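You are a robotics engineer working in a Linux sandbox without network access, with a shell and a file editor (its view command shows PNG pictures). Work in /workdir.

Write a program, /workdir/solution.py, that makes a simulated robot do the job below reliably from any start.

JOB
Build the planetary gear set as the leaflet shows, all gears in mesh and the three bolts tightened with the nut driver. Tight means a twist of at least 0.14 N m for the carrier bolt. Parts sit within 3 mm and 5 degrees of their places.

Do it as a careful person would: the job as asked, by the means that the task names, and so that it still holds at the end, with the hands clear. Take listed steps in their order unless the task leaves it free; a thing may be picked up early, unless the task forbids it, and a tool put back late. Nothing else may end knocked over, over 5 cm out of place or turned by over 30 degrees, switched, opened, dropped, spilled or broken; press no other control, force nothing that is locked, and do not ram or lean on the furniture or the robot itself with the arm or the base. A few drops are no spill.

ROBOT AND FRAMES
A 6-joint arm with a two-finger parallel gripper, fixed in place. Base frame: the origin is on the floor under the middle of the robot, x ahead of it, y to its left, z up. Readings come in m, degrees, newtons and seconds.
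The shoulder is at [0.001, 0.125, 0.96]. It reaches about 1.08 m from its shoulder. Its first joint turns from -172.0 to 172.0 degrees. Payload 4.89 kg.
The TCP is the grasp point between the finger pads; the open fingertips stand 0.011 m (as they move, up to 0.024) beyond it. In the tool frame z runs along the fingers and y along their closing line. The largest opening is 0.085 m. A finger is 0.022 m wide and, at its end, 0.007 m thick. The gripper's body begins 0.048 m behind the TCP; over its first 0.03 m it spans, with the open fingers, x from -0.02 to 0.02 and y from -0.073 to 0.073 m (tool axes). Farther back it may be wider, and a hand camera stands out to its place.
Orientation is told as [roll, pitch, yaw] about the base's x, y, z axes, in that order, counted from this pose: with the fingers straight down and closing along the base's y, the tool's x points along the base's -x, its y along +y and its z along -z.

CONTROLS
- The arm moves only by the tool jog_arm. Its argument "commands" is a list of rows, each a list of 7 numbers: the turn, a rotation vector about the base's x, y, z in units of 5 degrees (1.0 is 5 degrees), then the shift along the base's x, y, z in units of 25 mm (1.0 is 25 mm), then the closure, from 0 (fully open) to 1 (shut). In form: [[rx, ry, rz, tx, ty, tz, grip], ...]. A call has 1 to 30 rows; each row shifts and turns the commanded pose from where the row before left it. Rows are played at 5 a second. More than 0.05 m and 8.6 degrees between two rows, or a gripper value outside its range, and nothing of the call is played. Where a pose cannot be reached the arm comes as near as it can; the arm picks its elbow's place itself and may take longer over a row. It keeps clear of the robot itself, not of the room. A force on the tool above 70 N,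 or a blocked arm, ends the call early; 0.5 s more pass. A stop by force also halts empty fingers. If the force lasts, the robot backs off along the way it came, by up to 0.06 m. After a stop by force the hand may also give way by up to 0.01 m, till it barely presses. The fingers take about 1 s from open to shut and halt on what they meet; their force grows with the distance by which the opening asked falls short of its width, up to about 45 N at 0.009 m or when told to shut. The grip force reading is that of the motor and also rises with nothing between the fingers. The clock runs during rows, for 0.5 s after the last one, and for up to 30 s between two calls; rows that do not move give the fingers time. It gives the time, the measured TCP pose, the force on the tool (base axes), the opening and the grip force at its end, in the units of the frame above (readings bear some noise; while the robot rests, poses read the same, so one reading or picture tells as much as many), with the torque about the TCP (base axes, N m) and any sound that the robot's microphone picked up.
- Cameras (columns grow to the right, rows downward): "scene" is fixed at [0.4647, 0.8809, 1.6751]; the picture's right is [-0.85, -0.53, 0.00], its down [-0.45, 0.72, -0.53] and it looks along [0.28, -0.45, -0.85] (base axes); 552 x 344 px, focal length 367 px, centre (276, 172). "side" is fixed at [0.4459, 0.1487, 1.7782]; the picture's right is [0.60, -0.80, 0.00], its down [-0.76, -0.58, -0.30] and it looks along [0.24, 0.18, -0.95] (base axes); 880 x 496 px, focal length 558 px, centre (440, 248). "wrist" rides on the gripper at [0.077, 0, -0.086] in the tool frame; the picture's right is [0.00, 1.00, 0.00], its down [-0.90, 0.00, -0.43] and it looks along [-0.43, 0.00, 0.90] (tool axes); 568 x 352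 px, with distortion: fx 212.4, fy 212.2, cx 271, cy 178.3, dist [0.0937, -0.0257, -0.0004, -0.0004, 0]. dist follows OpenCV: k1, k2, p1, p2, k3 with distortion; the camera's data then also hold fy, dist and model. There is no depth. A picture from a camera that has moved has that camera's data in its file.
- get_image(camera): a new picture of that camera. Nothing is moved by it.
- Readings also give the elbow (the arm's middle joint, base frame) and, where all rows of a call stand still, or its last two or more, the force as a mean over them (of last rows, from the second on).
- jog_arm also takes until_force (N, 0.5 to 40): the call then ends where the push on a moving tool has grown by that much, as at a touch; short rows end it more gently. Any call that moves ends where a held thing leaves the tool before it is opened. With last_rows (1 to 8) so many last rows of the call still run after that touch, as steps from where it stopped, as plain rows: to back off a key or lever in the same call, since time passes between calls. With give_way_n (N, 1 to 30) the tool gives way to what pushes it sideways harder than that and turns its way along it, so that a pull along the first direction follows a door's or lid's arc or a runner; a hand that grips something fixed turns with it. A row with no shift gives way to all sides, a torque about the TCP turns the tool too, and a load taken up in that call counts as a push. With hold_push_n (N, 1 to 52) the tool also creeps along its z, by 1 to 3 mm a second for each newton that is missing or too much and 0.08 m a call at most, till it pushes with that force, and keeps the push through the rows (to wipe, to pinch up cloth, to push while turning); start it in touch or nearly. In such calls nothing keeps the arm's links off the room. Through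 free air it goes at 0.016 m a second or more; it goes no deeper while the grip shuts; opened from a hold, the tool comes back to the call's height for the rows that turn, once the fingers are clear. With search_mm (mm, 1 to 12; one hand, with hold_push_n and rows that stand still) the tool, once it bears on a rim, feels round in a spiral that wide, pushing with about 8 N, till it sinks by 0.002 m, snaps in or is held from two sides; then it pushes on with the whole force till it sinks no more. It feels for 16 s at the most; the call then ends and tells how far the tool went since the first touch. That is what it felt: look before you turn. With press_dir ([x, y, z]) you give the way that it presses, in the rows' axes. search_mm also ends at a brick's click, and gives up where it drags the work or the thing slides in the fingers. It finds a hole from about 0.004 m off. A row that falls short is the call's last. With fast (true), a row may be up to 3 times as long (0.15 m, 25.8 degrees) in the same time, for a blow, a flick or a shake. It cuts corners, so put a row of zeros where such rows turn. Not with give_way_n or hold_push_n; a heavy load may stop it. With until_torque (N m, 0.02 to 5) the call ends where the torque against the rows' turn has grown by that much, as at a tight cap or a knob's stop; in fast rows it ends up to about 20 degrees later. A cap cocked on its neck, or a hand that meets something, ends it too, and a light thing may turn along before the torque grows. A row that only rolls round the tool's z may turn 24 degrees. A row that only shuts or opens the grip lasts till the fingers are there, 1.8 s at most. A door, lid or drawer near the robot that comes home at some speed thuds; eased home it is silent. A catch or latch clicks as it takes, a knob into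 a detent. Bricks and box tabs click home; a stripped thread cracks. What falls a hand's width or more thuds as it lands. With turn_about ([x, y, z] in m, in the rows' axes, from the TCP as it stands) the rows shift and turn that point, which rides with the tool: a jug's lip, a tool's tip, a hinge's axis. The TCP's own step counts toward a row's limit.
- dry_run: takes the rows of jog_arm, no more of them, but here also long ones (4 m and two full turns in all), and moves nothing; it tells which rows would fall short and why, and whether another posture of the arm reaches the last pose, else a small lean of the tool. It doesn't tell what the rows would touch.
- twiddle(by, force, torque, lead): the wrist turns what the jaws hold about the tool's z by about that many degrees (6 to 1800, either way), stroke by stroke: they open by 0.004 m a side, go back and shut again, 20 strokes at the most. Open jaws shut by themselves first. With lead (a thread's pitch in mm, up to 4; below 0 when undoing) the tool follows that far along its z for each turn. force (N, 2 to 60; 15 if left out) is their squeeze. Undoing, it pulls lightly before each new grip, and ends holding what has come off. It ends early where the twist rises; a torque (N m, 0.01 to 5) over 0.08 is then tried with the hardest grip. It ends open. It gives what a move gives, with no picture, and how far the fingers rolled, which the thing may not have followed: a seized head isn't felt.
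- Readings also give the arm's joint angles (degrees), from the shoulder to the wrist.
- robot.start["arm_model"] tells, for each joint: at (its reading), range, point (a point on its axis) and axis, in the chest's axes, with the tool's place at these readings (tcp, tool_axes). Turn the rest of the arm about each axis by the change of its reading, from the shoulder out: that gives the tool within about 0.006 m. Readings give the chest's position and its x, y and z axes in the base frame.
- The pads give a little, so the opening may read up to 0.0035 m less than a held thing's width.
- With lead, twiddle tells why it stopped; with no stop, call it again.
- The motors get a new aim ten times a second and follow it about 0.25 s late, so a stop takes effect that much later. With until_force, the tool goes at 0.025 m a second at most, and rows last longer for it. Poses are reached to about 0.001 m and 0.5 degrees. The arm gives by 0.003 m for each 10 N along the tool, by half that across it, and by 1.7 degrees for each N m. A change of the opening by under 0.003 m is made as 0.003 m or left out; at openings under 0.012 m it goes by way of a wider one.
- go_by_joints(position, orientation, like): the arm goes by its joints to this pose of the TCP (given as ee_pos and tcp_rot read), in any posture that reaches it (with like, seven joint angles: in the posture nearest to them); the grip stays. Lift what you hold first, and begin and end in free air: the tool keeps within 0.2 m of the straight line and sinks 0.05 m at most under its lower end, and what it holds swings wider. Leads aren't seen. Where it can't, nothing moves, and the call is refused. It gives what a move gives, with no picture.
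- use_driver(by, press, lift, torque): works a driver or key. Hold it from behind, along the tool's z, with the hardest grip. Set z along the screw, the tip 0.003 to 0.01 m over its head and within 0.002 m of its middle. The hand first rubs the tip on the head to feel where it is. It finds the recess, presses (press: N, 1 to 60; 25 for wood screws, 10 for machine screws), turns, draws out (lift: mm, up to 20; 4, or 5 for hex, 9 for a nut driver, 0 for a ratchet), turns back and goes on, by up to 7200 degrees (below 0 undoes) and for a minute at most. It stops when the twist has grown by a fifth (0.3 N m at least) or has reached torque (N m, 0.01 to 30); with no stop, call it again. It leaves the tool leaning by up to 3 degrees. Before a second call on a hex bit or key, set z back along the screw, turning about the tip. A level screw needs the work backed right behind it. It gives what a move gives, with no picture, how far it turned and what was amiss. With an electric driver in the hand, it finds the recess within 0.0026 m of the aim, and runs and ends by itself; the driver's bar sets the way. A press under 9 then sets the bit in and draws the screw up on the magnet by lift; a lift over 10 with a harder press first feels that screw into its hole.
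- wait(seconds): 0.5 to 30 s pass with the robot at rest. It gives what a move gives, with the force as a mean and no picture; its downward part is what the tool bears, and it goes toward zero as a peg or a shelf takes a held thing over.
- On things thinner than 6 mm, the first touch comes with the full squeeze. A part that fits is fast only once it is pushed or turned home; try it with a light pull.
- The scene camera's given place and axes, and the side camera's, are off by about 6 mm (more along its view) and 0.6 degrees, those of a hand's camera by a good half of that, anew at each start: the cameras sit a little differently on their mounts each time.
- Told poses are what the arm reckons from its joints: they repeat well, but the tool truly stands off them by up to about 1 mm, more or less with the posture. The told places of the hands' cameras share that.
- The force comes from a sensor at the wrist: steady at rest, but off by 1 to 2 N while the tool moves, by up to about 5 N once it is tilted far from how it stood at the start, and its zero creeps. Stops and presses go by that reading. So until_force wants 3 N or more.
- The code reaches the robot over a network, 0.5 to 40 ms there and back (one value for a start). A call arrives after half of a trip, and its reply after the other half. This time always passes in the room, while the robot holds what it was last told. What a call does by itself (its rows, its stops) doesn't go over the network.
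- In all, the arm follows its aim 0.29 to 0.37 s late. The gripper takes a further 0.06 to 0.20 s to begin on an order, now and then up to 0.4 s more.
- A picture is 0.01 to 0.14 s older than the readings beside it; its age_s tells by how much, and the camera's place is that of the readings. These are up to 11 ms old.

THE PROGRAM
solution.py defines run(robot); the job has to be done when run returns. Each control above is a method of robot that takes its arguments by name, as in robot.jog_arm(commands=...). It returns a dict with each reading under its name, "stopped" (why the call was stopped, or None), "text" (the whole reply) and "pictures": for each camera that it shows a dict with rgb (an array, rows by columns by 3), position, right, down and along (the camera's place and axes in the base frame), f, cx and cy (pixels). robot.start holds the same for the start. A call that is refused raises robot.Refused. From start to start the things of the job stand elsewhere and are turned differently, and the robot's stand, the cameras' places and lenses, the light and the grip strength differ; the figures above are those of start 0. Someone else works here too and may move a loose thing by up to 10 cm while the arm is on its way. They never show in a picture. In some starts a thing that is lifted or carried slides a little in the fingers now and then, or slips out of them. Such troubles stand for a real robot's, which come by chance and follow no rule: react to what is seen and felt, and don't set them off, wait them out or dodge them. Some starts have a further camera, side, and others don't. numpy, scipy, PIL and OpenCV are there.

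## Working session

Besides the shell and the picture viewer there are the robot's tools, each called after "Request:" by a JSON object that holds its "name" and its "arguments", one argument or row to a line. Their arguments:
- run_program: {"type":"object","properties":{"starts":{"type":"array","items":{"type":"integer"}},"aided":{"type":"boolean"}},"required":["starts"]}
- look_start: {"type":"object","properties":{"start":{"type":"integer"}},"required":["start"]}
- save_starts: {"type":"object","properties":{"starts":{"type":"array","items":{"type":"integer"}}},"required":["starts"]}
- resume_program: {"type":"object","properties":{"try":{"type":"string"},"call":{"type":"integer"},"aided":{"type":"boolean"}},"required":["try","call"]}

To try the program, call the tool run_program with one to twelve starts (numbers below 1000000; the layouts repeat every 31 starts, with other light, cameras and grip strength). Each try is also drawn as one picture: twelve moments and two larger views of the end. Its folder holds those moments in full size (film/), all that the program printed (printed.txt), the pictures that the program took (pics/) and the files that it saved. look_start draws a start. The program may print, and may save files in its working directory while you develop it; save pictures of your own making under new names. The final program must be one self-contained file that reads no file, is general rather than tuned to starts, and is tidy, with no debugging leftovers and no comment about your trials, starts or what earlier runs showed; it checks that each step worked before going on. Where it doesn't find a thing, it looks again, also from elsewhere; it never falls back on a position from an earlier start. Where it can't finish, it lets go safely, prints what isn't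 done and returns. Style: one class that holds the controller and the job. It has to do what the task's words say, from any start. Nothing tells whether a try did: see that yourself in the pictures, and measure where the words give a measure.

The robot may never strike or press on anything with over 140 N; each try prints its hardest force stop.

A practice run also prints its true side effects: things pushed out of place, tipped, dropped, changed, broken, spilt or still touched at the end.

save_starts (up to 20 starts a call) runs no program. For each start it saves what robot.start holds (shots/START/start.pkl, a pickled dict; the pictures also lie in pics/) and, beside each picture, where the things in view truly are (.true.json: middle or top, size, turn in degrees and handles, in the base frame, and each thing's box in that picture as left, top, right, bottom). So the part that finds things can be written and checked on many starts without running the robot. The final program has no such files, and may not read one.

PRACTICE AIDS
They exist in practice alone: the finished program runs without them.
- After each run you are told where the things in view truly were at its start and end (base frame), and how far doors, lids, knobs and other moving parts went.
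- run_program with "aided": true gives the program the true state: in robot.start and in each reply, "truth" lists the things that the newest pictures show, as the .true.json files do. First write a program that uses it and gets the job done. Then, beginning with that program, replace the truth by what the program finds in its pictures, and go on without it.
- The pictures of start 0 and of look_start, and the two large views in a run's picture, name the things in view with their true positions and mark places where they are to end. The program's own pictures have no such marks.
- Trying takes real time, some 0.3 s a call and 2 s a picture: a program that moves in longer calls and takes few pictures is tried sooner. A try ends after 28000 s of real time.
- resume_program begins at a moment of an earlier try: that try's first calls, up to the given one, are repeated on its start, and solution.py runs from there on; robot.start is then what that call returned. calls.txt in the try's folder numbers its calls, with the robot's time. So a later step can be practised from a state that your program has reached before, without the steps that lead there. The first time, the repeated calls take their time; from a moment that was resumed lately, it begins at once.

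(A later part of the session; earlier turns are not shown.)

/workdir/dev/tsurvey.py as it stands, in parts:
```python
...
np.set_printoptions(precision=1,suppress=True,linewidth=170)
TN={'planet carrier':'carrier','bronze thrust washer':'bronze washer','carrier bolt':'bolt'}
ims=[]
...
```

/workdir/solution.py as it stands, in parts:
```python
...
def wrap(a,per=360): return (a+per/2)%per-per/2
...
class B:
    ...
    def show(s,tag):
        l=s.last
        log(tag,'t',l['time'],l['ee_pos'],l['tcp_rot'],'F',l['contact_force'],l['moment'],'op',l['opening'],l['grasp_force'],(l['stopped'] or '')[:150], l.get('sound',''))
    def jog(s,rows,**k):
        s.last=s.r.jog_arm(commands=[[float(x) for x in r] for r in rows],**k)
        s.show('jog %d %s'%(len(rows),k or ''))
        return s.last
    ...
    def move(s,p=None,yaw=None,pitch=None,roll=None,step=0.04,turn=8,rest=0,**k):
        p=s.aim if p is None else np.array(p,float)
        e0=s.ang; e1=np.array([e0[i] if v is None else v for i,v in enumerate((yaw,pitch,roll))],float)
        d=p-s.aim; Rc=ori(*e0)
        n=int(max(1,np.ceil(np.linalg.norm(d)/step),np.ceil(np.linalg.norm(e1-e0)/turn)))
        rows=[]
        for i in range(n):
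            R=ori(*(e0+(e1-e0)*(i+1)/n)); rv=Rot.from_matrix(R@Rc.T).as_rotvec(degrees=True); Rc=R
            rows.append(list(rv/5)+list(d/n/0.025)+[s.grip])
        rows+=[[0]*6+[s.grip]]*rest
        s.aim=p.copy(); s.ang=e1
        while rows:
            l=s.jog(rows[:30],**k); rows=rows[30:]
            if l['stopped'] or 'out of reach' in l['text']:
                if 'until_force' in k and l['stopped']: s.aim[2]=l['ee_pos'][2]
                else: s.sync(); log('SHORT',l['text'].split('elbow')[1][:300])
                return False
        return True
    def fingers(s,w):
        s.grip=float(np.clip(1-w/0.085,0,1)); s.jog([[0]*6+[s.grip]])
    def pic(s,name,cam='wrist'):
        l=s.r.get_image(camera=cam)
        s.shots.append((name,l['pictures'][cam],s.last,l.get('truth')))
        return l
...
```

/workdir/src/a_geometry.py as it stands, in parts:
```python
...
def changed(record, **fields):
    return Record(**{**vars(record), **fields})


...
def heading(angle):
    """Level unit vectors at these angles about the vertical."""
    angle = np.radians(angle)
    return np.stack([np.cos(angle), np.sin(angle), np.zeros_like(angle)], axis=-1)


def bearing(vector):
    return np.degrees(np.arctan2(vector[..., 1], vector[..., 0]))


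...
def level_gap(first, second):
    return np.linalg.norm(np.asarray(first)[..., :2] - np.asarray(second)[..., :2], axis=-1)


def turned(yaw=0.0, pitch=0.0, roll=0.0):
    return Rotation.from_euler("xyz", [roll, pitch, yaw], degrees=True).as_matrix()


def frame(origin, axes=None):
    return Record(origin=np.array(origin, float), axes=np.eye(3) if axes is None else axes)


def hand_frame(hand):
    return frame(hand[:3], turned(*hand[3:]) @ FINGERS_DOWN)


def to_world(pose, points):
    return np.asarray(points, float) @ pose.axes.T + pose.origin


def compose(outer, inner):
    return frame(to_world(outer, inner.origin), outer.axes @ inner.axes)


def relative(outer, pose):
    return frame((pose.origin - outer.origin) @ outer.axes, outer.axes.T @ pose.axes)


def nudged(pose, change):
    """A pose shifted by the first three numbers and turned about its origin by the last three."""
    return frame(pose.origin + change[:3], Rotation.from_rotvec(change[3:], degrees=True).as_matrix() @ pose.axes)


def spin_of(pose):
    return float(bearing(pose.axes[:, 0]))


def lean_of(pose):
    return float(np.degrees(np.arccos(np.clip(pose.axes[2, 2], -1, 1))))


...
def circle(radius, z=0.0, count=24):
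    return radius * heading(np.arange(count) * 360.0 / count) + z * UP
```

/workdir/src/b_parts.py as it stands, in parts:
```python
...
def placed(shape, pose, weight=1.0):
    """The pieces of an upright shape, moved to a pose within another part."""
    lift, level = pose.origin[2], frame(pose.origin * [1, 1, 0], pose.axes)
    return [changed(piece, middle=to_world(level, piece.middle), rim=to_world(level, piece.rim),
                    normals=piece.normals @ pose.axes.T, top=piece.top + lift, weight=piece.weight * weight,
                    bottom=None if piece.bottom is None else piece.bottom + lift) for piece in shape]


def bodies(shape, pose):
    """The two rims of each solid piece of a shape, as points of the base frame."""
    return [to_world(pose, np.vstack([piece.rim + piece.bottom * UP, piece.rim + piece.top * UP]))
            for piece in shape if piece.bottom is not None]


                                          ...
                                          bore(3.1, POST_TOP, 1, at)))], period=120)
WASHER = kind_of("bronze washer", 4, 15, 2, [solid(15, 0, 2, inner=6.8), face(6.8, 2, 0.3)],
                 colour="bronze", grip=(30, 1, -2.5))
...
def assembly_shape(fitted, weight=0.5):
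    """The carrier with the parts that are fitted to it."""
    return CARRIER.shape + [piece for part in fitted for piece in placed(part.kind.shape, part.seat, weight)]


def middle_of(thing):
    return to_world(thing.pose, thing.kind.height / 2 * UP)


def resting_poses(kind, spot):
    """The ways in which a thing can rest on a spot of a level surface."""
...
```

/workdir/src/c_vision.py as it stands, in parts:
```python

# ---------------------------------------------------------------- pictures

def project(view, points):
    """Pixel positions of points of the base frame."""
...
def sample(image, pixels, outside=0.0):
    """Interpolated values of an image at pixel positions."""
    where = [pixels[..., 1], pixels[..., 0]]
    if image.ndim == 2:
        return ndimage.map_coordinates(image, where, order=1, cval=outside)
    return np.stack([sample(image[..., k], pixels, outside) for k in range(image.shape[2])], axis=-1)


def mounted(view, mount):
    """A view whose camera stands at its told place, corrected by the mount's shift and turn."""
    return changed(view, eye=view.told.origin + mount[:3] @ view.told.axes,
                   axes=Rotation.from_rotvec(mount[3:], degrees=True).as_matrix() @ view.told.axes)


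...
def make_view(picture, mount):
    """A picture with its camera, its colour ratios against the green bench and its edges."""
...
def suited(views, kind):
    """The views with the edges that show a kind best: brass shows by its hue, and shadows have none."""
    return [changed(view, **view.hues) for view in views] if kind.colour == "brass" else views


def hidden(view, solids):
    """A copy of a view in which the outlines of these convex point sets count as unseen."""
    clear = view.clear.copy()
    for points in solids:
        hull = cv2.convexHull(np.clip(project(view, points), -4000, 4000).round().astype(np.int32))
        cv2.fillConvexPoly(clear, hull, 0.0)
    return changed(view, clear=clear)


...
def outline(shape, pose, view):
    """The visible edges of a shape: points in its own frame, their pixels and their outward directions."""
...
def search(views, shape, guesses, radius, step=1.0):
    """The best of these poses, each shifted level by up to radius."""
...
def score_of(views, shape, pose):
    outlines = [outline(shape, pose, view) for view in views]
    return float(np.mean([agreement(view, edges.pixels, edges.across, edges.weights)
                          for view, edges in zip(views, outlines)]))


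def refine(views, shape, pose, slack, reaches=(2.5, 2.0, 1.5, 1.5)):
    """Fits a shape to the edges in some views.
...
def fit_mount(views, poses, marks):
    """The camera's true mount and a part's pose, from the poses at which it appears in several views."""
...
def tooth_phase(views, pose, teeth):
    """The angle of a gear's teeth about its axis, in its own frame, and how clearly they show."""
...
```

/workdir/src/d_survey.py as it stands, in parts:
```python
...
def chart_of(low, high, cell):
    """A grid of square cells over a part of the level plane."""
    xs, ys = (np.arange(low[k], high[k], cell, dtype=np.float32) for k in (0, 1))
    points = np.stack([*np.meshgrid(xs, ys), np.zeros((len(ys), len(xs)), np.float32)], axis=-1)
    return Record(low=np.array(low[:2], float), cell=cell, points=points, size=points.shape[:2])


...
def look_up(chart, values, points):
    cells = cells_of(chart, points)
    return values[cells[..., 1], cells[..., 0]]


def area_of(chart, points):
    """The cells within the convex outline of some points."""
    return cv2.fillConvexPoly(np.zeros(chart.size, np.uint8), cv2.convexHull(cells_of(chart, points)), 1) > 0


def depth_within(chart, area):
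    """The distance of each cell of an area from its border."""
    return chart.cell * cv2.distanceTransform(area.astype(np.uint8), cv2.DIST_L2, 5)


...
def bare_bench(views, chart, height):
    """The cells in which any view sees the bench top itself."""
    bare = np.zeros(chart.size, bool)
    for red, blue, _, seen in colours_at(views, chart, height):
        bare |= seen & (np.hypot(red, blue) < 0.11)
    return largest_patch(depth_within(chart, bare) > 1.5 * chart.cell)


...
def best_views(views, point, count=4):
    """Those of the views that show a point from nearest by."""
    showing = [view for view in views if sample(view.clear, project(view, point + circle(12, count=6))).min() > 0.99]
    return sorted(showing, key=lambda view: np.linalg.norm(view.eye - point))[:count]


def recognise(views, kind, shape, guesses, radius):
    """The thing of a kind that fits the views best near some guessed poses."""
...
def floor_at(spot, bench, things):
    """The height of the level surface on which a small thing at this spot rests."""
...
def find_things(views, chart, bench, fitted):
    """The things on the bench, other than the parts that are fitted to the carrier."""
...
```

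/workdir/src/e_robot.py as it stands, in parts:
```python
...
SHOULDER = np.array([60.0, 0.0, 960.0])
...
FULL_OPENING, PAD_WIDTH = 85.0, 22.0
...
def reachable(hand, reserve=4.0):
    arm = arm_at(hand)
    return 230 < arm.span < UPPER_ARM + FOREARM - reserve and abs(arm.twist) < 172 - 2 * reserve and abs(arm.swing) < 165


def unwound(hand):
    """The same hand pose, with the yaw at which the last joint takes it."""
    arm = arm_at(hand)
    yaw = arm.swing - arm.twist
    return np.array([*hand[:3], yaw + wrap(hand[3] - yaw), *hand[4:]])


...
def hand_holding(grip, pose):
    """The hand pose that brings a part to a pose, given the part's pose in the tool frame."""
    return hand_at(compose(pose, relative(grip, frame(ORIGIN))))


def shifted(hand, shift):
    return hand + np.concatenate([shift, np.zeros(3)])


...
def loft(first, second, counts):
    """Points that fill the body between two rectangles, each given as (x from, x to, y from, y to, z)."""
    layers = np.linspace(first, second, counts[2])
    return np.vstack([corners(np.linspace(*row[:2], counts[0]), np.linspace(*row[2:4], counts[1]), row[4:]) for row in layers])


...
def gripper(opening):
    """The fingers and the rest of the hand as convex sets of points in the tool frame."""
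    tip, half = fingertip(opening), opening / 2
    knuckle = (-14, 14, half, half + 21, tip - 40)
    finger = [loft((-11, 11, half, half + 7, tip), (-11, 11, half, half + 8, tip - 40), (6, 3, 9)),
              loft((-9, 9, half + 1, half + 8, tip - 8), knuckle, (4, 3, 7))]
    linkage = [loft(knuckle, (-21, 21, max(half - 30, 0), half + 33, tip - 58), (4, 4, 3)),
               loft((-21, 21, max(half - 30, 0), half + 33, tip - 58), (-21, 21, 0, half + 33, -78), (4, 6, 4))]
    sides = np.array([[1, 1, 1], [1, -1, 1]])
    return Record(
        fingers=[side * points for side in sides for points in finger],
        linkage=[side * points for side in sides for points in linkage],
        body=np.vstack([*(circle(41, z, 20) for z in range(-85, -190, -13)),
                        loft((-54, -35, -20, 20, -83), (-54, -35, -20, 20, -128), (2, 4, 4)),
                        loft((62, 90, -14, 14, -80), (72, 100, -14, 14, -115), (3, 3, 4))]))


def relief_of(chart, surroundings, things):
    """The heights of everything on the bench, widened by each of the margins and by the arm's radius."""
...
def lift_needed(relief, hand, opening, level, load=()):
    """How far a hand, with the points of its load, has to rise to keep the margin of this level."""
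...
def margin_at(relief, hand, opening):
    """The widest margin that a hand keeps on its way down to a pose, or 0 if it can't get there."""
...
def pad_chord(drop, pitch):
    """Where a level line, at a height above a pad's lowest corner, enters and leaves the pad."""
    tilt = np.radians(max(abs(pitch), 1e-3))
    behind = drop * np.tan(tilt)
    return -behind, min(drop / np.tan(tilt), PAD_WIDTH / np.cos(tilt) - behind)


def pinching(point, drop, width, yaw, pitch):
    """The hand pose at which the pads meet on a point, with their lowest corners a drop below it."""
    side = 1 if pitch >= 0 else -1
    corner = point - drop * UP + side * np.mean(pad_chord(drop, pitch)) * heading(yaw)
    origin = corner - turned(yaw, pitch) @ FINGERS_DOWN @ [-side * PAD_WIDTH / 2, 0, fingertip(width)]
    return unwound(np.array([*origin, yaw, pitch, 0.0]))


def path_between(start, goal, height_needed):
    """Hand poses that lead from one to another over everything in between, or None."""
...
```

View /tmp/a.png

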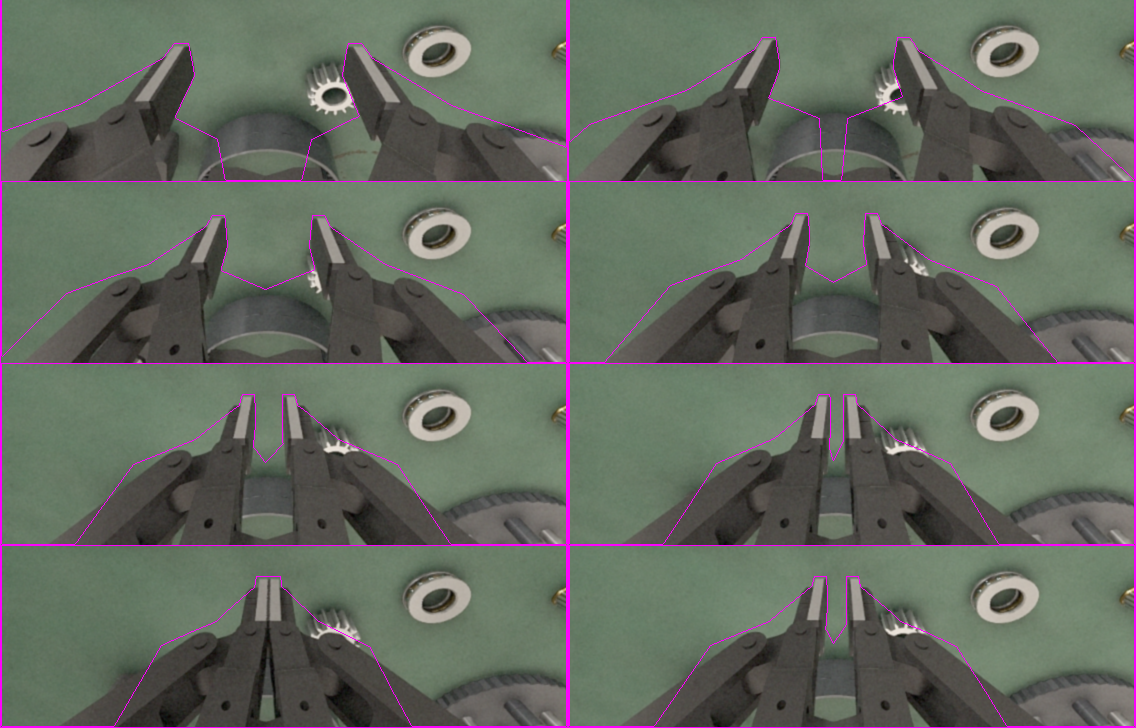

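```bash
cd /workdir && python3 - <<'EOF'
s=open('src/e_robot.py').read()
a=s.index("    knuckle = (-14"); b=s.index("    sides = np.array")
s=s[:a]+'''    knuckle = (-15, 15, half, half + 23, tip - 40)
    joint = (-21, 21, max(half - 12, 0), half + 35, tip - 58)
    finger = [loft((-11, 11, half, half + 7, tip), (-11, 11, half, half + 8, tip - 40), (6, 3, 9)),
              loft((-8, 8, half + 1, half + 11, tip - 8), knuckle, (4, 3, 7))]
    linkage = [loft(knuckle, joint, (4, 4, 3)), loft(joint, (-21, 21, 0, half + 35, -78), (4, 6, 4))]
'''+s[b:]
open('src/e_robot.py','w').write(s)
s=open('src/c_vision.py').read()
s=s.replace("        cv2.fillConvexPoly(clear, hull, 0.0)\n","        cv2.fillConvexPoly(clear, hull, 0.0)\n        cv2.polylines(clear, [hull], True, 0.0, 2)\n")
open('src/c_vision.py','w').write(s)
EOF
cat > src/f_grasps.py <<'EOF'

# ---------------------------------------------------------------- ways to take a part

FIT, RAISE, MOVE = "fit", "raise", "move"


def grasp_of(thing, purpose, cost, point, drop, yaw, pitch, width=None):
    """A way to take a thing: to fit it, to raise it upright or only to move it to a better place."""
    width = width or thing.kind.grip[0]
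    hand = pinching(point, drop, width, yaw, pitch)
    cost += 0.02 * abs(wrap(yaw - bearing(point - SHOULDER))) + 0.5 * (pitch < 0)
    return Record(purpose=purpose, cost=cost, point=point, hand=hand, width=width)


def upright_grasps(thing, floor):
    kind, spin = thing.kind, spin_of(thing.pose)
    _, contact, tips = kind.grip
    point = to_world(thing.pose, contact * UP)
    drop = min(contact - tips, point[2] - floor - 0.3)
    for yaw in spin + 90 + np.arange(0, 360, 12):
        if kind is RING:
            yield from (grasp_of(thing, purpose, cost, point + 66.5 * heading(yaw + turn), drop, yaw, pitch)
                        for turn in (90, -90) for purpose, cost, pitch in ((FIT, 0, 0), (MOVE, 200, 20), (MOVE, 200, -20)))
            continue
        for pitch in (0, 8, -8, 16, -16, 25, -25, 33, -33, 40, -40, 46):
            direct = abs(pitch) < (20 if kind is WASHER else 1)
            yield grasp_of(thing, FIT if direct else MOVE, abs(pitch) + 200 * (not direct), point,
                           drop if direct else min(drop + 2, point[2] - floor - 1, contact - 6.5 * (kind is PLATE)), yaw, pitch)


def inverted_grasps(thing, floor):
    point = to_world(thing.pose, 21 * UP)
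    for yaw, pitch in itertools.product(np.arange(0, 360, 12), (0, 15, -15, 30, -30, 42)):
        yield grasp_of(thing, MOVE, 200 + abs(pitch), point, point[2] - floor - 1, yaw, pitch)


def side_grasps(thing, floor):
    kind, ends = thing.kind, [thing.pose]
    if kind is NEEDLE:
        ends.append(compose(thing.pose, frame(kind.height * UP, turned(pitch=180))))
    for pose in ends:
        yaw = bearing(pose.axes[:, 2])
        depth = min(to_world(pose, kind.side_grip * UP)[2] - floor - 1, kind.radius - 1)
        ways = [(RAISE, 160 - pitch, 0, pitch) for pitch in (60, 53, 46)]
        ways += [(MOVE, 200 + abs(pitch) + abs(wrap(turn, 180)), turn, pitch)
                 for turn in (0, 15, -15, 30, -30, 180, 165, 195, 150, 210) for pitch in (0, 15, -15, 28, -28, 38, -38, 45)]
        for (purpose, cost, turn, pitch), drop in itertools.product(ways, (depth, depth - 2)):
            behind, ahead = pad_chord(drop, pitch)
            point = to_world(pose, (kind.side_grip + (ahead - behind) / 2 - 0.2 * abs(wrap(turn, 180))) * UP)
            grasp = grasp_of(thing, purpose, cost + 3 * (depth - drop), point, drop, yaw + turn, pitch)
            yield changed(grasp, pose=pose)
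        for turn, pitch in itertools.product((90, 100, 80, -90, -100, -80), (0, 15, -15, 28, -28, 38, -38, 45)):
            yield grasp_of(thing, MOVE, 250 + abs(pitch) + 2 * abs(abs(turn) - 90), middle_of(thing), depth,
                           yaw + turn, pitch, kind.height)


def best_grasp(thing, floor, relief):
    """The cheapest way to take a thing that keeps clear of all else, or None."""
    lean = lean_of(thing.pose)
    ways = upright_grasps if lean < 45 else side_grasps if lean < 135 else inverted_grasps
    best = None
    for grasp in sorted(ways(thing, floor), key=lambda grasp: grasp.cost):
        if best and grasp.cost >= best.cost:
            break
        for play, penalty in ((12, 0), (6, 8)):
            margin = margin_at(relief, grasp.hand, grasp.width + play)
            cost = grasp.cost + penalty + {2: 12, 4: 5, 8: 1, 14: 0}.get(margin, np.inf)
            if cost < (best.cost if best else np.inf):
                best = Record(**{"pose": thing.pose, **vars(grasp), "cost": cost, "opening": grasp.width + play})
    return best
EOF
cat > src/g_builder.py <<'EOF'

# ---------------------------------------------------------------- the controller and the job

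class GearSetBuilder:
    """Drives the robot through the leaflet's steps.  A step that goes wrong raises RuntimeError and is tried anew."""

    def __init__(self, robot):
        self.robot = robot
        self.read(robot.start)
        self.aim = self.hand.copy()
        self.closure = 0.0
        self.mount = np.zeros(6)
        self.bench = NOMINAL_BENCH_HEIGHT
        self.chart = chart_of((-1200, -1200), (1260, 1200), 10)
        self.surroundings = np.full(self.chart.size, self.bench, np.float32)
        self.inland = None
        self.things = []
        self.fitted = []
        self.held = None
        self.surveys = 0

    # ------------------------------------------------------------ moving

    def read(self, reply):
        self.reply = reply
        self.hand = unwound(np.concatenate([1000 * np.asarray(reply["ee_pos"]), reply["tcp_rot"][::-1]]))
        self.opening = 1000 * reply["opening"]

    def play(self, path, **options):
        """Plays a row for each hand pose of a path; tells whether the hand got to its end."""
        rows = []
        for hand in path:
            turn = Rotation.from_matrix(turned(*hand[3:]) @ turned(*self.aim[3:]).T).as_rotvec(degrees=True)
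            rows.append([*map(float, turn / 5), *map(float, (hand[:3] - self.aim[:3]) / 25), self.closure])
            self.aim = hand.copy()
        for first in range(0, len(rows), 30):
            self.read(self.robot.jog_arm(commands=rows[first:first + 30], **options))
            if self.held and self.opening < self.held.width - 3.6:
                self.aim, lost, self.held = self.hand.copy(), self.held, None
                raise RuntimeError(f"the {lost.kind.name} slipped out of the fingers")
            if self.reply["stopped"] or "out of reach" in self.reply["text"]:
                self.aim = self.hand.copy()
                return False
        return True

    def line(self, start, goal, step=30.0):
        count = int(max(np.linalg.norm(goal[:3] - start[:3]) / step, np.linalg.norm(goal[3:] - start[3:]) / 7.5)) + 1
        return list(np.linspace(start, goal, count + 1)[1:])

    def move(self, goal, step=30.0):
        """Moves the hand in a straight line through free air."""
        if not self.play(self.line(self.aim, goal, step) + [goal]):
            raise RuntimeError("the arm was stopped on its way")

    def rise(self, height):
        self.move(shifted(self.aim, height * UP), 15)

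    def lower(self, height, force=5.0):
        """Lowers the hand to a height or to a touch, and tells how far above that height it ends."""
        goal = np.array([*self.aim[:2], height, *self.aim[3:]])
        if not self.play(self.line(self.aim, goal, 3), until_force=force):
            self.aim = np.array([*goal[:2], self.hand[2], *goal[3:]])
        return self.hand[2] - height

    def load(self):
        """The points of what the hand holds, in the tool frame."""
        return bodies(self.held.kind.shape, self.held.grip) if self.held else []

    def relief(self, without=None):
        return relief_of(self.chart, self.surroundings, [thing for thing in self.things if thing is not without])

    def travel(self, goal):
        """Takes the hand over everything on the bench to a pose in free air."""
        relief, load, start = self.relief(), self.load(), self.aim
        opening = min(self.opening, FULL_OPENING)
        lowest = np.vstack([*gripper(round(opening)).fingers, *load])

        def height_needed(hand):
            over_parts = self.bench + SUN.height - to_world(hand_frame(hand), lowest)[:, 2].min()
            away = min(level_gap(hand, start), level_gap(hand, goal)) > 70
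            return hand[2] + 8 + max(lift_needed(relief, hand, opening, 3, load), over_parts if away else -np.inf)

        path = path_between(start, unwound(goal), height_needed)
        if path is None:
            raise RuntimeError("there is no way for the arm to a pose")
        end = np.array([*goal[:3], *path[-1][3:]])
        if not self.play(self.line(start, path[0], 20) + list(path) + self.line(path[-1], end, 20) + [end]):
            raise RuntimeError("the arm was stopped on its way")

    def open_to(self, opening):
        self.closure = float(np.clip(1 - opening / FULL_OPENING, 0, 1))
        self.play([self.aim])

    def let_go(self, play=7.0):
        width, self.held = self.held.width, None
        self.open_to(width + play)

    # ------------------------------------------------------------ looking

    def look(self):
        """A view of the wrist camera, in which the gripper hides what lies behind it."""
        picture = self.robot.get_image(camera="wrist")["pictures"]["wrist"]
        tool, parts = hand_frame(self.hand), gripper(round(self.opening))
        view = hidden(make_view(picture, self.mount), [to_world(tool, points) for points in parts.fingers + parts.linkage])
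        return changed(view, tool=tool)

    def look_from(self, hand):
        """A view from a pose, or from as much higher as keeps the hand clear."""
        lift = lift_needed(self.relief(), hand, self.opening, 2, self.load())
        self.travel(shifted(hand, max(lift + 5, 0) * UP))
        return self.look()

    def beside(self, hand):
        """A second pose from which to see what lies under a hand pose."""
        relief = self.relief()
        ahead, left = heading(hand[3]), heading(hand[3] + 90)
        poses = [shifted(hand, shift + 10 * UP) for shift in (60 * ahead, 50 * left, -50 * left, -45 * ahead)]
        poses = [pose for pose in poses if reachable(pose) and reachable(shifted(pose, 40 * UP))] or [shifted(hand, 25 * UP)]
        return min(poses, key=lambda pose: max(lift_needed(relief, pose, self.opening, 2, self.load()), 15))

    def viewpoints(self, views):
        """Hand poses, high over the bench as far as these views show it, that see all of it."""
        wide = chart_of((-1200, -1200), (1260, 1200), 10)
        bench = wide.points[bare_bench(views, wide, self.bench)]
        if len(bench) == 0:
            raise RuntimeError("the bench is not in sight")
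        from_walls = depth_within(wide, area_of(wide, np.vstack([bench, SHOULDER])))
        from_bench = depth_within(wide, ~area_of(wide, bench))
        poses = []
        for radius, step, pitch in ((500, 20, 10), (790, -13, 0)):
            for yaw in np.arange(-150, 150, abs(step))[::np.sign(step)] + (self.surveys * 0.4 * step) % abs(step):
                point = SHOULDER * [1, 1, 0] + radius * heading(yaw) + (self.bench + 230) * UP
                if look_up(wide, from_walls, point) > 70 and look_up(wide, from_bench, point) < 40:
                    poses.append(np.array([*point, yaw, pitch, 0.0]))
        return poses, bench

    def survey(self):
        """Looks over the whole bench and notes where everything is."""
        self.open_to(FULL_OPENING)
        scene, views, visited = make_view(self.robot.start["pictures"]["scene"], np.zeros(6)), [], []
        for _ in range(3):
            poses, bench = self.viewpoints([scene] + views)
            for pose in poses:
                if not any(np.allclose(pose, other) for other in visited):
                    self.travel(pose)
                    views.append(self.look())
                    visited.append(pose)
        self.surveys += 1
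        self.chart = chart_of(bench.min(axis=0) - 80, bench.max(axis=0) + 80, 2.0)
        self.take_stock(views)
        return views

    def take_stock(self, views):
        """Finds the things in the views, and takes all else that isn't bench for an obstacle."""
        chart = self.chart
        self.things = find_things(views, chart, self.bench, self.fitted)
        bare = bare_bench(views, chart, self.bench)
        top = area_of(chart, chart.points[bare])
        floor = area_of(chart, np.vstack([chart.points[bare], SHOULDER])) & ~top
        for thing in self.things:
            reach = 70 if thing.kind is DRIVER else 14
            footprint = area_of(chart, np.vstack(bodies(thing.shape, thing.pose)))
            bare |= depth_within(chart, ~footprint) < reach
        depth = depth_within(chart, ~bare & ~floor)
        bulky = depth_within(chart, depth < 14) < 16
        self.surroundings = (self.bench + bulky * np.minimum(0.9 * depth + 8, 200)).astype(np.float32)
        self.inland = depth_within(chart, top)

    def the(self, kind):
        for thing in self.things:
            if thing.kind is kind:
                return thing
        raise RuntimeError(f"the {kind.name} is not in sight")

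    def calibrate(self, far_views):
        """Finds the camera's true mount and the bench's height by looking at the carrier from all sides."""
        carrier = self.the(CARRIER)
        outward = bearing(carrier.pose.origin - SHOULDER)
        views, poses = [], []
        for turn, pitch, height in ((0, 0, 130), (-120, 20, 90), (-60, 0, 70), (0, -15, 90), (60, 0, 70), (120, 20, 90)):
            hand = np.array([*(carrier.pose.origin + height * UP + pitch * heading(outward + turn)), outward + turn, pitch, 0])
            views.append(self.look_from(hand))
            found = recognise(views[-1:], CARRIER, CARRIER.shape, self.near(carrier), 14)
            if found.score < 0.4:
                raise RuntimeError("the carrier is not where it was seen")
            poses.append(found.pose)
        for view in best_views(far_views, carrier.pose.origin, 2):
            found = recognise([view], CARRIER, CARRIER.shape, self.near(carrier), 14)
            if found.score > 0.5 and level_gap(found.pose.origin, poses[0].origin) < 10:
                views.append(view)
                poses.append(found.pose)
        poses = [refine([view], CARRIER.shape, pose, (5, 5, 5, 2, 2, 2)) for view, pose in zip(views, poses)]
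        marks = np.vstack([PINS + PIN_TOP * UP, POSTS + POST_TOP * UP, circle(CARRIER.radius, CARRIER_FLOOR, 4)])
        mount, pose = fit_mount(views, poses, marks)
        if score_of([mounted(view, mount) for view in views], CARRIER.shape, pose) < 0.5:
            raise RuntimeError("the views of the carrier don't agree")
        self.mount, self.bench = mount, pose.origin[2]
        self.take_stock([mounted(view, mount) for view in far_views])

    @staticmethod
    def near(thing):
        """Guesses of a thing's pose, turned a little either way."""
        turns = (0, 3, -3) if thing.kind.period else (0,)
        return [nudged(thing.pose, np.array([0, 0, 0, 0, 0, turn])) for turn in turns]

    def measure(self, thing, views):
        """Finds a thing anew in close views; a small one may turn out to be of the other small kind."""
        spot = middle_of(thing)
        spot[2] = floor_at(spot, self.bench, [other for other in self.things if other is not thing])
        if thing.kind.side_grip:
            rivals = [recognise(views, kind, kind.shape, resting_poses(kind, spot) + [thing.pose] * (kind is thing.kind), 7)
                      for kind in (NEEDLE, BOLT)]
        else:
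            rivals = [recognise(views, thing.kind, thing.shape, self.near(thing), 8)]
        found = max(rivals, key=lambda rival: rival.score)
        if found.score < (0.3 if thing.kind.side_grip or thing.kind is RING else 0.4):
            raise RuntimeError(f"the {thing.kind.name} is not where it was seen")
        if found.kind.teeth:
            found.pose = compose(found.pose, frame(ORIGIN, turned(tooth_phase(views, found.pose, found.kind.teeth)[0])))
        vars(thing).update(vars(found), checked=True)

    # ------------------------------------------------------------ taking and setting down

    def plan_grasp(self, thing):
        others = [other for other in self.things if other is not thing]
        floor = min(floor_at(middle_of(thing), self.bench, others), self.bench + CARRIER_FLOOR)
        grasp = best_grasp(thing, floor + 0.01, self.relief(without=thing))
        if grasp is None:
            raise RuntimeError(f"the fingers can't get at the {thing.kind.name}")
        return grasp

    def approach(self, thing):
        """Brings the open hand over a thing, measures the thing from there and gives the way to take it."""
        grasp = self.plan_grasp(thing)
        for _ in range(3):
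            self.open_to(max(grasp.opening, 50))
            hover = shifted(grasp.hand, 45 * UP)
            self.measure(thing, [self.look_from(self.beside(hover)), self.look_from(hover)])
            grasp = self.plan_grasp(thing)
            if np.abs(grasp.hand[3:] - hover[3:]).max() < 32 and level_gap(grasp.hand, hover) < 40:
                break
        return grasp

    def pick(self, thing, grasp):
        self.open_to(grasp.opening)
        self.things = [other for other in self.things if other is not thing]
        self.move(np.array([*grasp.hand[:2], self.aim[2], *grasp.hand[3:]]))
        if self.lower(grasp.hand[2]) > 1.5:
            self.rise(40)
            raise RuntimeError(f"the fingers met something beside the {thing.kind.name}")
        self.open_to(0)
        if abs(self.opening + 1 - grasp.width) > 3.5:
            self.open_to(grasp.opening)
            self.rise(40)
            raise RuntimeError(f"the fingers missed the {thing.kind.name}")
        tool = hand_frame(self.hand)
        grip = relative(tool, grasp.pose)
        grip.origin[1] -= relative(tool, frame(grasp.point)).origin[1]
        self.held = Record(kind=thing.kind, grip=grip, width=self.opening)
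        self.rise(15)

    def free_spots(self, room):
        """Places of the bench that have some room round them and lie well within reach, the nearest first."""
        relief = self.relief()
        space = np.minimum(depth_within(self.chart, relief.layers[0] < self.bench + 1), self.inland - 30)[::10, ::10]
        points = self.chart.points[::10, ::10] + self.bench * UP
        reach = level_gap(points, SHOULDER)
        usable = (space > room) & (reach > 480) & (reach < 830)
        costs = level_gap(points, self.aim) - 5 * np.minimum(space, room + 45)
        return points[usable][np.argsort(costs[usable])]

    def landing(self, hand):
        """A hand pose, moved up or down until the held part or a finger rests on the bench."""
        points = to_world(hand_frame(hand), np.vstack([*gripper(round(self.held.width)).fingers, *self.load()]))
        return shifted(hand, (self.bench - points[:, 2].min()) * UP)

    def set_down(self, pitch):
        """Sets the held part on a free place from which it can be taken well, with the hand at a pitch."""
        kind, grip, relief = self.held.kind, self.held.grip, self.relief()
        for spot in self.free_spots(kind.radius + 15)[:120:3]:
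            outward = bearing(spot - SHOULDER)
            for yaw in sorted(outward + np.arange(0, 360, 30), key=lambda yaw: abs(wrap(yaw - self.aim[3]))):
                hand = np.array([0, 0, 0, yaw, pitch, 0.0])
                hand = self.landing(unwound(shifted(hand, spot - to_world(compose(hand_frame(hand), grip), kind.height / 2 * UP))))
                thing = Record(kind=kind, shape=kind.shape, pose=compose(hand_frame(hand), grip), score=1, checked=True)
                if margin_at(relief, shifted(hand, UP), self.held.width + 12) < 8:
                    continue
                if 75 < lean_of(thing.pose) < 105:
                    ways = [way for way in side_grasps(thing, self.bench + 0.01) if way.purpose == RAISE]
                    if margin_at(relief, ways[0].hand, 30) < 14:
                        continue
                self.travel(shifted(hand, 12 * UP))
                self.lower(hand[2] - 2, 4)
                self.let_go(12)
                self.things.append(thing)
                self.rise(35)
                return thing
        raise RuntimeError(f"there is no free place for the {kind.name}")

    def take(self, kind):
        """Takes a loose part of a kind, first moving it or standing it up if it can't be fitted as it is."""
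        thing = None
        for _ in range(8):
            if thing is None or thing.kind is not kind:
                thing = self.choose(kind)
            grasp = self.approach(thing)
            if thing.kind is not kind:
                continue
            inverted = lean_of(thing.pose) > 135
            self.pick(thing, grasp)
            if grasp.purpose == FIT:
                return
            pitch = grasp.hand[4]
            if grasp.purpose == MOVE:
                thing = self.set_down(pitch - 60 * np.sign(pitch - 1) * inverted)
            elif kind is BOLT:
                thing = self.stand_in_rack()
            else:
                thing = self.set_down(hand_holding(self.held.grip, frame(self.aim[:3]))[4])
        raise RuntimeError(f"the {kind.name} couldn't be brought into the hand")

    def choose(self, kind):
        """The loose thing that is most likely of a kind."""
        likely = [thing for thing in self.things if thing.kind is kind]
        if kind.side_grip:
            likely += [thing for thing in self.things if thing.kind.side_grip and not thing.checked]
        if not likely:
            raise RuntimeError(f"no loose {kind.name} is in sight")
        return min(likely, key=lambda thing: (thing.kind is not kind, thing.score < 0.35, level_gap(thing.pose.origin, SHOULDER)))

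    # ------------------------------------------------------------ fitting

    def ways_to_seat(self, seat, spins):
        """The best of these turns of a seat at which the hand can bring the held part there."""
        relief, options = self.relief(), []
        for spin in spins:
            hand = hand_holding(self.held.grip, compose(seat, frame(ORIGIN, turned(spin))))
            margin = margin_at(relief, hand, self.held.width + 8)
            options.append((0.02 * abs(wrap(hand[3] - bearing(hand[:3] - SHOULDER))) - min(margin, 8), margin, spin))
        _, margin, spin = min(options)
        if margin == 0:
            raise RuntimeError(f"the hand has no room to seat the {self.held.kind.name}")
        return frame(ORIGIN, turned(spin))

    def check_grip(self, views):
        """Measures the held part's pose in the fingers."""
        kind, grip = self.held.kind, self.held.grip
        local = suited([changed(view, eye=relative(view.tool, frame(view.eye)).origin, axes=view.axes @ view.tool.axes)
                        for view in views], kind)
        lean = 4 if kind in (RING, DRIVER) else 0
        fitted = refine(local, kind.shape, search(local, kind.shape, [grip], 3, 0.5), (2, 2, 0, lean, lean, 3 * bool(kind.period)))
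        if kind.teeth:
            fitted = compose(fitted, frame(ORIGIN, turned(tooth_phase(local, fitted, kind.teeth)[0])))
        self.held.grip = fitted

    def views_over(self, hand, thing):
        """Two views from over a hand pose, in which a thing and the held part are measured."""
        views = [self.look_from(self.beside(hand)), self.look_from(hand)]
        self.check_grip(views)
        self.measure(thing, [hidden(view, [to_world(view.tool, points) for points in self.load()]) for view in views])

    def bring(self, pose):
        """Moves the held part to a pose, as exactly as the arm's steps allow."""
        goal = hand_holding(self.held.grip, pose)
        goal[3] = self.aim[3] + wrap(goal[3] - self.aim[3])
        self.move(goal)
        for _ in range(2):
            error = (pose.origin - compose(hand_frame(self.hand), self.held.grip).origin) * [1, 1, 0]
            if np.linalg.norm(error) < 0.65:
                break
            self.move(shifted(self.aim, 0.7 * error))

    def insert(self, seat, depth, force):
        """Lowers the held part into a seat that it meets at a depth above it, feeling round if it lands on a rim."""
        mouth = frame(seat.origin + (depth + 3) * UP, seat.axes)
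        height = hand_holding(self.held.grip, seat)[2]
        for shift in np.vstack([ORIGIN, circle(1.1, count=4), circle(2.0, count=6)]):
            self.bring(frame(mouth.origin + shift, mouth.axes))
            if self.lower(height - 1.5, force) < 3:
                return
            self.move(np.array([*self.aim[:2], height + depth + 3, *self.aim[3:]]))
        raise RuntimeError(f"the {self.held.kind.name} doesn't go into its seat")

    def fit(self, kind, seat, depth):
        """Takes a part and puts it into a seat, which is given in the carrier's frame."""
        self.take(kind)
        carrier = self.the(CARRIER)
        period = kind.period or (360 / kind.teeth.count if kind.teeth else 15)
        turn = self.ways_to_seat(compose(carrier.pose, seat), np.arange(0, 360, period))
        hover = hand_holding(self.held.grip, compose(carrier.pose, compose(seat, turn)))
        self.views_over(shifted(hover, max(depth + 12, 35) * UP), carrier)
        self.insert(compose(carrier.pose, compose(seat, turn)), depth, 8)
        self.let_go()
        self.rise(45)
        self.confirm(kind, seat)

    def confirm(self, kind, seat):
        """Sees that a part sits in its seat, and counts it as fitted."""
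        carrier, views = self.the(CARRIER), [self.look()]
        shape = assembly_shape(self.fitted) + placed(kind.shape, seat, 0)
        carrier.pose = refine(views, shape, carrier.pose, (2, 2, 0, 0, 0, 2))
        shape = [changed(piece, weight=0) for piece in carrier.shape] + placed(kind.shape, seat)
        pose = refine(suited(views, kind), shape, carrier.pose, (2, 2, 0, 0, 0, 0))
        if score_of(suited(views, kind), shape, pose) < 0.3 or level_gap(pose.origin, carrier.pose.origin) > 2.2:
            raise RuntimeError(f"the {kind.name} doesn't sit in its seat")
        self.fitted.append(Record(kind=kind, seat=seat))
        carrier.shape = assembly_shape(self.fitted)

    # ------------------------------------------------------------ the job

    def steps(self):
        """The leaflet's steps for the parts: the kind, its seat in the carrier and the depth that it slides down."""
        pins = [frame(pin) for pin in PINS]
        yield WASHER, frame(CARRIER_FLOOR * UP), 15
        for kind, height, depth in ((WASHER, CARRIER_FLOOR, 25), (NEEDLE, GEAR_SEAT, 23), (PLANET, GEAR_SEAT, 23)):
            yield from ((kind, frame(pin + height * UP), depth) for pin in PINS)
        yield SUN, frame(GEAR_SEAT * UP), 18
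        yield RING, frame(CARRIER_FLOOR * UP, turned(3.75)), 20
        yield PLATE, frame(POST_TOP * UP), 37

    def build(self):
        self.calibrate(self.survey())
        for kind, seat, depth in self.steps():
            self.fit(kind, seat, depth)


def run(robot):
    GearSetBuilder(robot).build()
EOF
cat > dev/wrap.py <<'EOF'

# ================= development wrapper (not part of the final file)
import pickle, time, traceback, os
np.set_printoptions(precision=2,suppress=True,linewidth=200)
LOG=open('log.txt','w')
def log(*a): print(*a,file=LOG,flush=True)
TN={'planet carrier':'carrier','bronze thrust washer':'bronze washer','carrier bolt':'bolt'}
def ov(view,shape,pose,n=240,label='',half=None,dots=True):
    e=outline(shape,pose,view); uv=e.pixels
    if len(uv)==0: uv=project(view,pose.origin[None])
    c=(uv.min(0)+uv.max(0))/2; half=half or max((uv.max(0)-uv.min(0)).max()*0.75,22)
    k=n/2/half; M=np.array([[1/k,0,c[0]-half],[0,1/k,c[1]-half]])
    a=cv2.warpAffine(view.image[:,:,::-1].copy(),M,(n,n),flags=cv2.INTER_CUBIC|cv2.WARP_INVERSE_MAP)
    a=(255*(np.clip(a,0,255)/255.)**0.7).astype(np.uint8)
    if dots:
        for q,ok in list(zip((uv-c+half)*k,sample(view.clear,uv)))[::2]:
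            if ok>.5: cv2.circle(a,tuple(np.round(q).astype(int)),1,(255,0,255),-1)
    cv2.putText(a,label,(3,12),0,.4,(0,255,255),1)
    return a
class Proxy:
    def __init__(s,robot): s._r=robot; s.start=robot.start; s.Refused=robot.Refused; s.n=0; s.truth=robot.start.get('truth'); s.pics=[]
    def __getattr__(s,name):
        f=getattr(s._r,name)
        def g(**k):
            r=f(**k); s.n+=1
            if name=='get_image':
                s.truth=r.get('truth'); s.pics.append((s.n,r['pictures'],s.state,s.truth)); return r
            s.state={a:r[a] for a in ('ee_pos','tcp_rot','opening') if a in r}
            o={a:b for a,b in k.items() if a!='commands'}
            extra=r['text'].split('chest axes')[-1].split('\n',1)[-1][:400].replace('\n',' | ') if name!='jog_arm' else ''
            log('   #%d %s %s %s t=%.0f'%(s.n,name[:3],len(k.get('commands',[])),o or '',r['time']),np.array(r['ee_pos'])*1000,np.array(r['tcp_rot'][::-1]),'F',r['contact_force'],'M',r['moment'],'op %.1f'%(r['opening']*1000),r['grasp_force'],(r['stopped'] or '')[:160],r.get('sound') or '','REACH' if 'out of reach' in r['text'] else '',extra)
            return r
        return g
class Dev(GearSetBuilder):
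    def __init__(s,robot):
        s.ims=[]; s.t0=time.time(); super().__init__(Proxy(robot)); s.robot.state=robot.start
    def true(s,kind,pose):
        T=[t for t in s.robot.truth or [] if TN.get(t['name'],t['name'])==kind.name]
        if not T: return ''
        m=to_world(pose,kind.height/2*UP); t=min(T,key=lambda t:np.linalg.norm(np.array(t['centre'])*1000-m))
        per=kind.period or (360/kind.teeth.count if kind.teeth else 0)
        return 'TRUE d=%s tilt %s %s'%(m-np.array(t['centre'])*1000,t['tilt'],'dyaw %.1f'%wrap(spin_of(pose)-t['yaw'],per) if per else '')
    def take_stock(s,views):
        super().take_stock(views)
        log('STOCK #%d'%s.robot.n,len(views),'views;','; '.join('%s %.2f %s L%.0f'%(t.kind.name,t.score,middle_of(t).round().astype(int),lean_of(t.pose)) for t in s.things))
        h=s.relief().layers[0]; cv2.imwrite('relief%d.png'%s.robot.n,cv2.applyColorMap(np.clip(np.sqrt(np.maximum(h-s.bench,0))*18,0,255).astype(np.uint8),cv2.COLORMAP_INFERNO).T.swapaxes(0,2).transpose(1,0,2)[::-1,::-1])
    def calibrate(s,v):
        super().calibrate(v); log('CALIBRATED',s.mount,s.bench)
    def measure(s,thing,views):
        old=middle_of(thing)
        try: super().measure(thing,views)
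        finally:
            s.ims.append(ov(views[-1],thing.shape,thing.pose,label='#%d %s %.2f'%(s.robot.n,thing.kind.name[:8],thing.score)))
        log('MEASURE #%d'%s.robot.n,thing.kind.name,'%.2f'%thing.score,middle_of(thing),'moved',middle_of(thing)-old,'lean %.1f spin %.1f'%(lean_of(thing.pose),spin_of(thing.pose)),s.true(thing.kind,thing.pose))
    def pick(s,thing,g):
        log('PICK #%d'%s.robot.n,thing.kind.name,g.purpose,'cost %.1f'%g.cost,g.hand,g.opening); super().pick(thing,g)
    def check_grip(s,views):
        old=s.held.grip
        try: super().check_grip(views)
        finally:
            if s.held:
                new=s.held.grip; k=s.held.kind; w=compose(views[-1].tool,new)
                log('GRIP #%d'%s.robot.n,k.name,new.origin,'change',new.origin-old.origin,Rotation.from_matrix(new.axes@old.axes.T).as_rotvec(degrees=True),'score %.2f'%score_of(suited(views[-1:],k),k.shape,w),s.true(k,w))
                s.ims.append(ov(views[-1],k.shape,w,label='#%d held'%s.robot.n))
    def look(s):
        s.view=super().look(); return s.view
    def confirm(s,kind,seat):
        try: super().confirm(kind,seat)
        finally:
            w=compose(s.the(CARRIER).pose,seat)
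            s.ims.append(ov(s.view,kind.shape,w,label='#%d seated?'%s.robot.n,half=max(45,kind.radius*2.2)))
            log('CONFIRM #%d'%s.robot.n,kind.name,len(s.fitted),s.true(kind,w),'real %.0fs'%(time.time()-s.t0))
        s.checkpoint()
    def checkpoint(s):
        st={k:v for k,v in vars(s).items() if k not in('robot','ims','view','reply','t0')}
        st['things']=[(t.kind.name,{a:b for a,b in vars(t).items() if a not in('kind','shape')}) for t in s.things]
        st['fitted']=[(p.kind.name,p.seat) for p in s.fitted]
        st['chart']=(s.chart.low,s.chart.low+np.array(s.chart.size[::-1])*s.chart.cell-0.01,s.chart.cell)
        if s.held: return
        pickle.dump(st,open('ck%d.pkl'%s.robot.n,'wb'))
    def restore(s,path):
        st=pickle.load(open(path,'rb')); K={k.name:k for k in KINDS}; vars(s).update(st)
        s.robot.n=int(path.split('ck')[-1][:-4]); s.chart=chart_of(*st['chart'])
        s.fitted=[Record(kind=K[n],seat=p) for n,p in st['fitted']]
        s.things=[Record(kind=K[n],shape=assembly_shape(s.fitted) if n=='carrier' else K[n].shape,**d) for n,d in st['things']]
    def finish_log(s):
        ims=s.ims
        for i in range(0,len(ims),28):
            part=ims[i:i+28]
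            while len(part)%7: part.append(part[0]*0)
            cv2.imwrite('sheet%d.png'%(i//28),np.vstack([np.hstack(part[j:j+7]) for j in range(0,len(part),7)]))
        pickle.dump([(n,{c:{a:b for a,b in p.items() if a!='rgb'} for c,p in ps.items()},st,tr) for n,ps,st,tr in s.robot.pics]+[s.mount],open('pics.pkl','wb'))
def run(robot):
    d=Dev(robot)
    try: main(d)
    except Exception:
        log(traceback.format_exc()); print(traceback.format_exc()[-300:])
    finally:
        log('END real %.0fs cpu %.0fs'%(time.time()-d.t0,time.process_time())); d.finish_log()
def main(d): d.build()
EOF
cat > mk.sh <<'EOF'
#!/bin/bash
# mk.sh final | dev [extra.py]
cd /workdir
python3 - "$@" <<'PY'
import sys,glob
src='\n'.join(open(f).read().strip('\n')+'\n\n' for f in sorted(glob.glob('src/*.py'))).rstrip('\n')+'\n'
if sys.argv[1]=='dev':
    src+=open('dev/wrap.py').read()
    if len(sys.argv)>2: src+=open(sys.argv[2]).read()
compile(src,'solution.py','exec'); open('solution.py','w').write(src)
PY
EOF
chmod +x mk.sh && ./mk.sh dev && wc solution.py
```

```text
 1344  7968 69505 solution.py
```

Request:
{"name": "run_program", "arguments": {
  "starts": [3],
  "aided": true
}}

```text
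start 3: the program ran to its end; ended at 79 s after 37 calls; force stops 0; side effects: gs washer3 is still touched; picture: runs/010_start3/film.png
truly, at the start (base frame, m): planet carrier middle [0.783, 0.262, 0.757], turned 178.0 degrees; bronze thrust washer middle [0.618, 0.552, 0.759], turned -90.0 degrees; bronze thrust washer middle [0.618, 0.504, 0.759], turned -90.0 degrees; bronze thrust washer middle [0.618, 0.456, 0.759], turned -90.0 degrees; bronze thrust washer middle [0.618, 0.408, 0.759], turned -90.0 degrees; needle bearing middle [0.558, 0.329, 0.749], turned -16.0 degrees; planet gear middle [0.593, -0.068, 0.749], turned 86.0 degrees; needle bearing middle [0.511, 0.498, 0.749], turned 105.0 degrees; planet gear middle [0.496, 0.294, 0.749], turned -22.0 degrees; needle bearing middle [0.469, 0.443, 0.749], turned 78.0 degrees; planet gear middle [0.517, -0.142, 0.749], turned 116.0 degrees; sun gear middle [0.484, 0.573, 0.768], turned 33.0 degrees; ring gear middle [0.716, 0.068, 0.756], turned -39.0 degrees; carrier plate middle [0.744, 0.467, 0.75], turned 18.0 degrees; thrust bearing middle [0.5, 0.187, 0.745], turned -69.0 degrees; carrier bolt middle [0.777, 0.621, 0.747], turned 134.0 degrees
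truly, at the end (base frame, m): planet carrier middle [0.783, 0.262, 0.757], turned 178.0 degrees; bronze thrust washer middle [0.618, 0.552, 0.759], turned -90.0 degrees; bronze thrust washer middle [0.618, 0.504, 0.759], turned -90.0 degrees; bronze thrust washer middle [0.618, 0.456, 0.759], turned -90.0 degrees; bronze thrust washer middle [0.618, 0.408, 0.774], turned -90.0 degrees; needle bearing middle [0.558, 0.329, 0.749], turned -16.0 degrees; planet gear middle [0.593, -0.068, 0.749], turned 86.0 degrees; needle bearing middle [0.511, 0.498, 0.749], turned 105.0 degrees; planet gear middle [0.496, 0.294, 0.749], turned -22.0 degrees; needle bearing middle [0.469, 0.443, 0.749], turned 78.0 degrees; planet gear middle [0.517, -0.142, 0.749], turned 116.0 degrees; sun gear middle [0.484, 0.573, 0.768], turned 33.0 degrees; ring gear middle [0.716, 0.068, 0.756], turned -39.0 degrees; carrier plate middle [0.744, 0.467, 0.75], turned 18.0 degrees; thrust bearing middle [0.5, 0.187, 0.745], turned -69.0 degrees; carrier bolt middle [0.777, 0.621, 0.747], turned 134.0 degrees
py", line 1205, in fit
    turn = self.ways_to_seat(compose(carrier.pose, seat), np.arange(0, 360, period))
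  File "solution.py", line 1158, in ways_to_seat
    raise RuntimeError(f"the hand has no room to seat the {self.held.kind.name}")
RuntimeError: the hand has no room to seat the bronze washer
```

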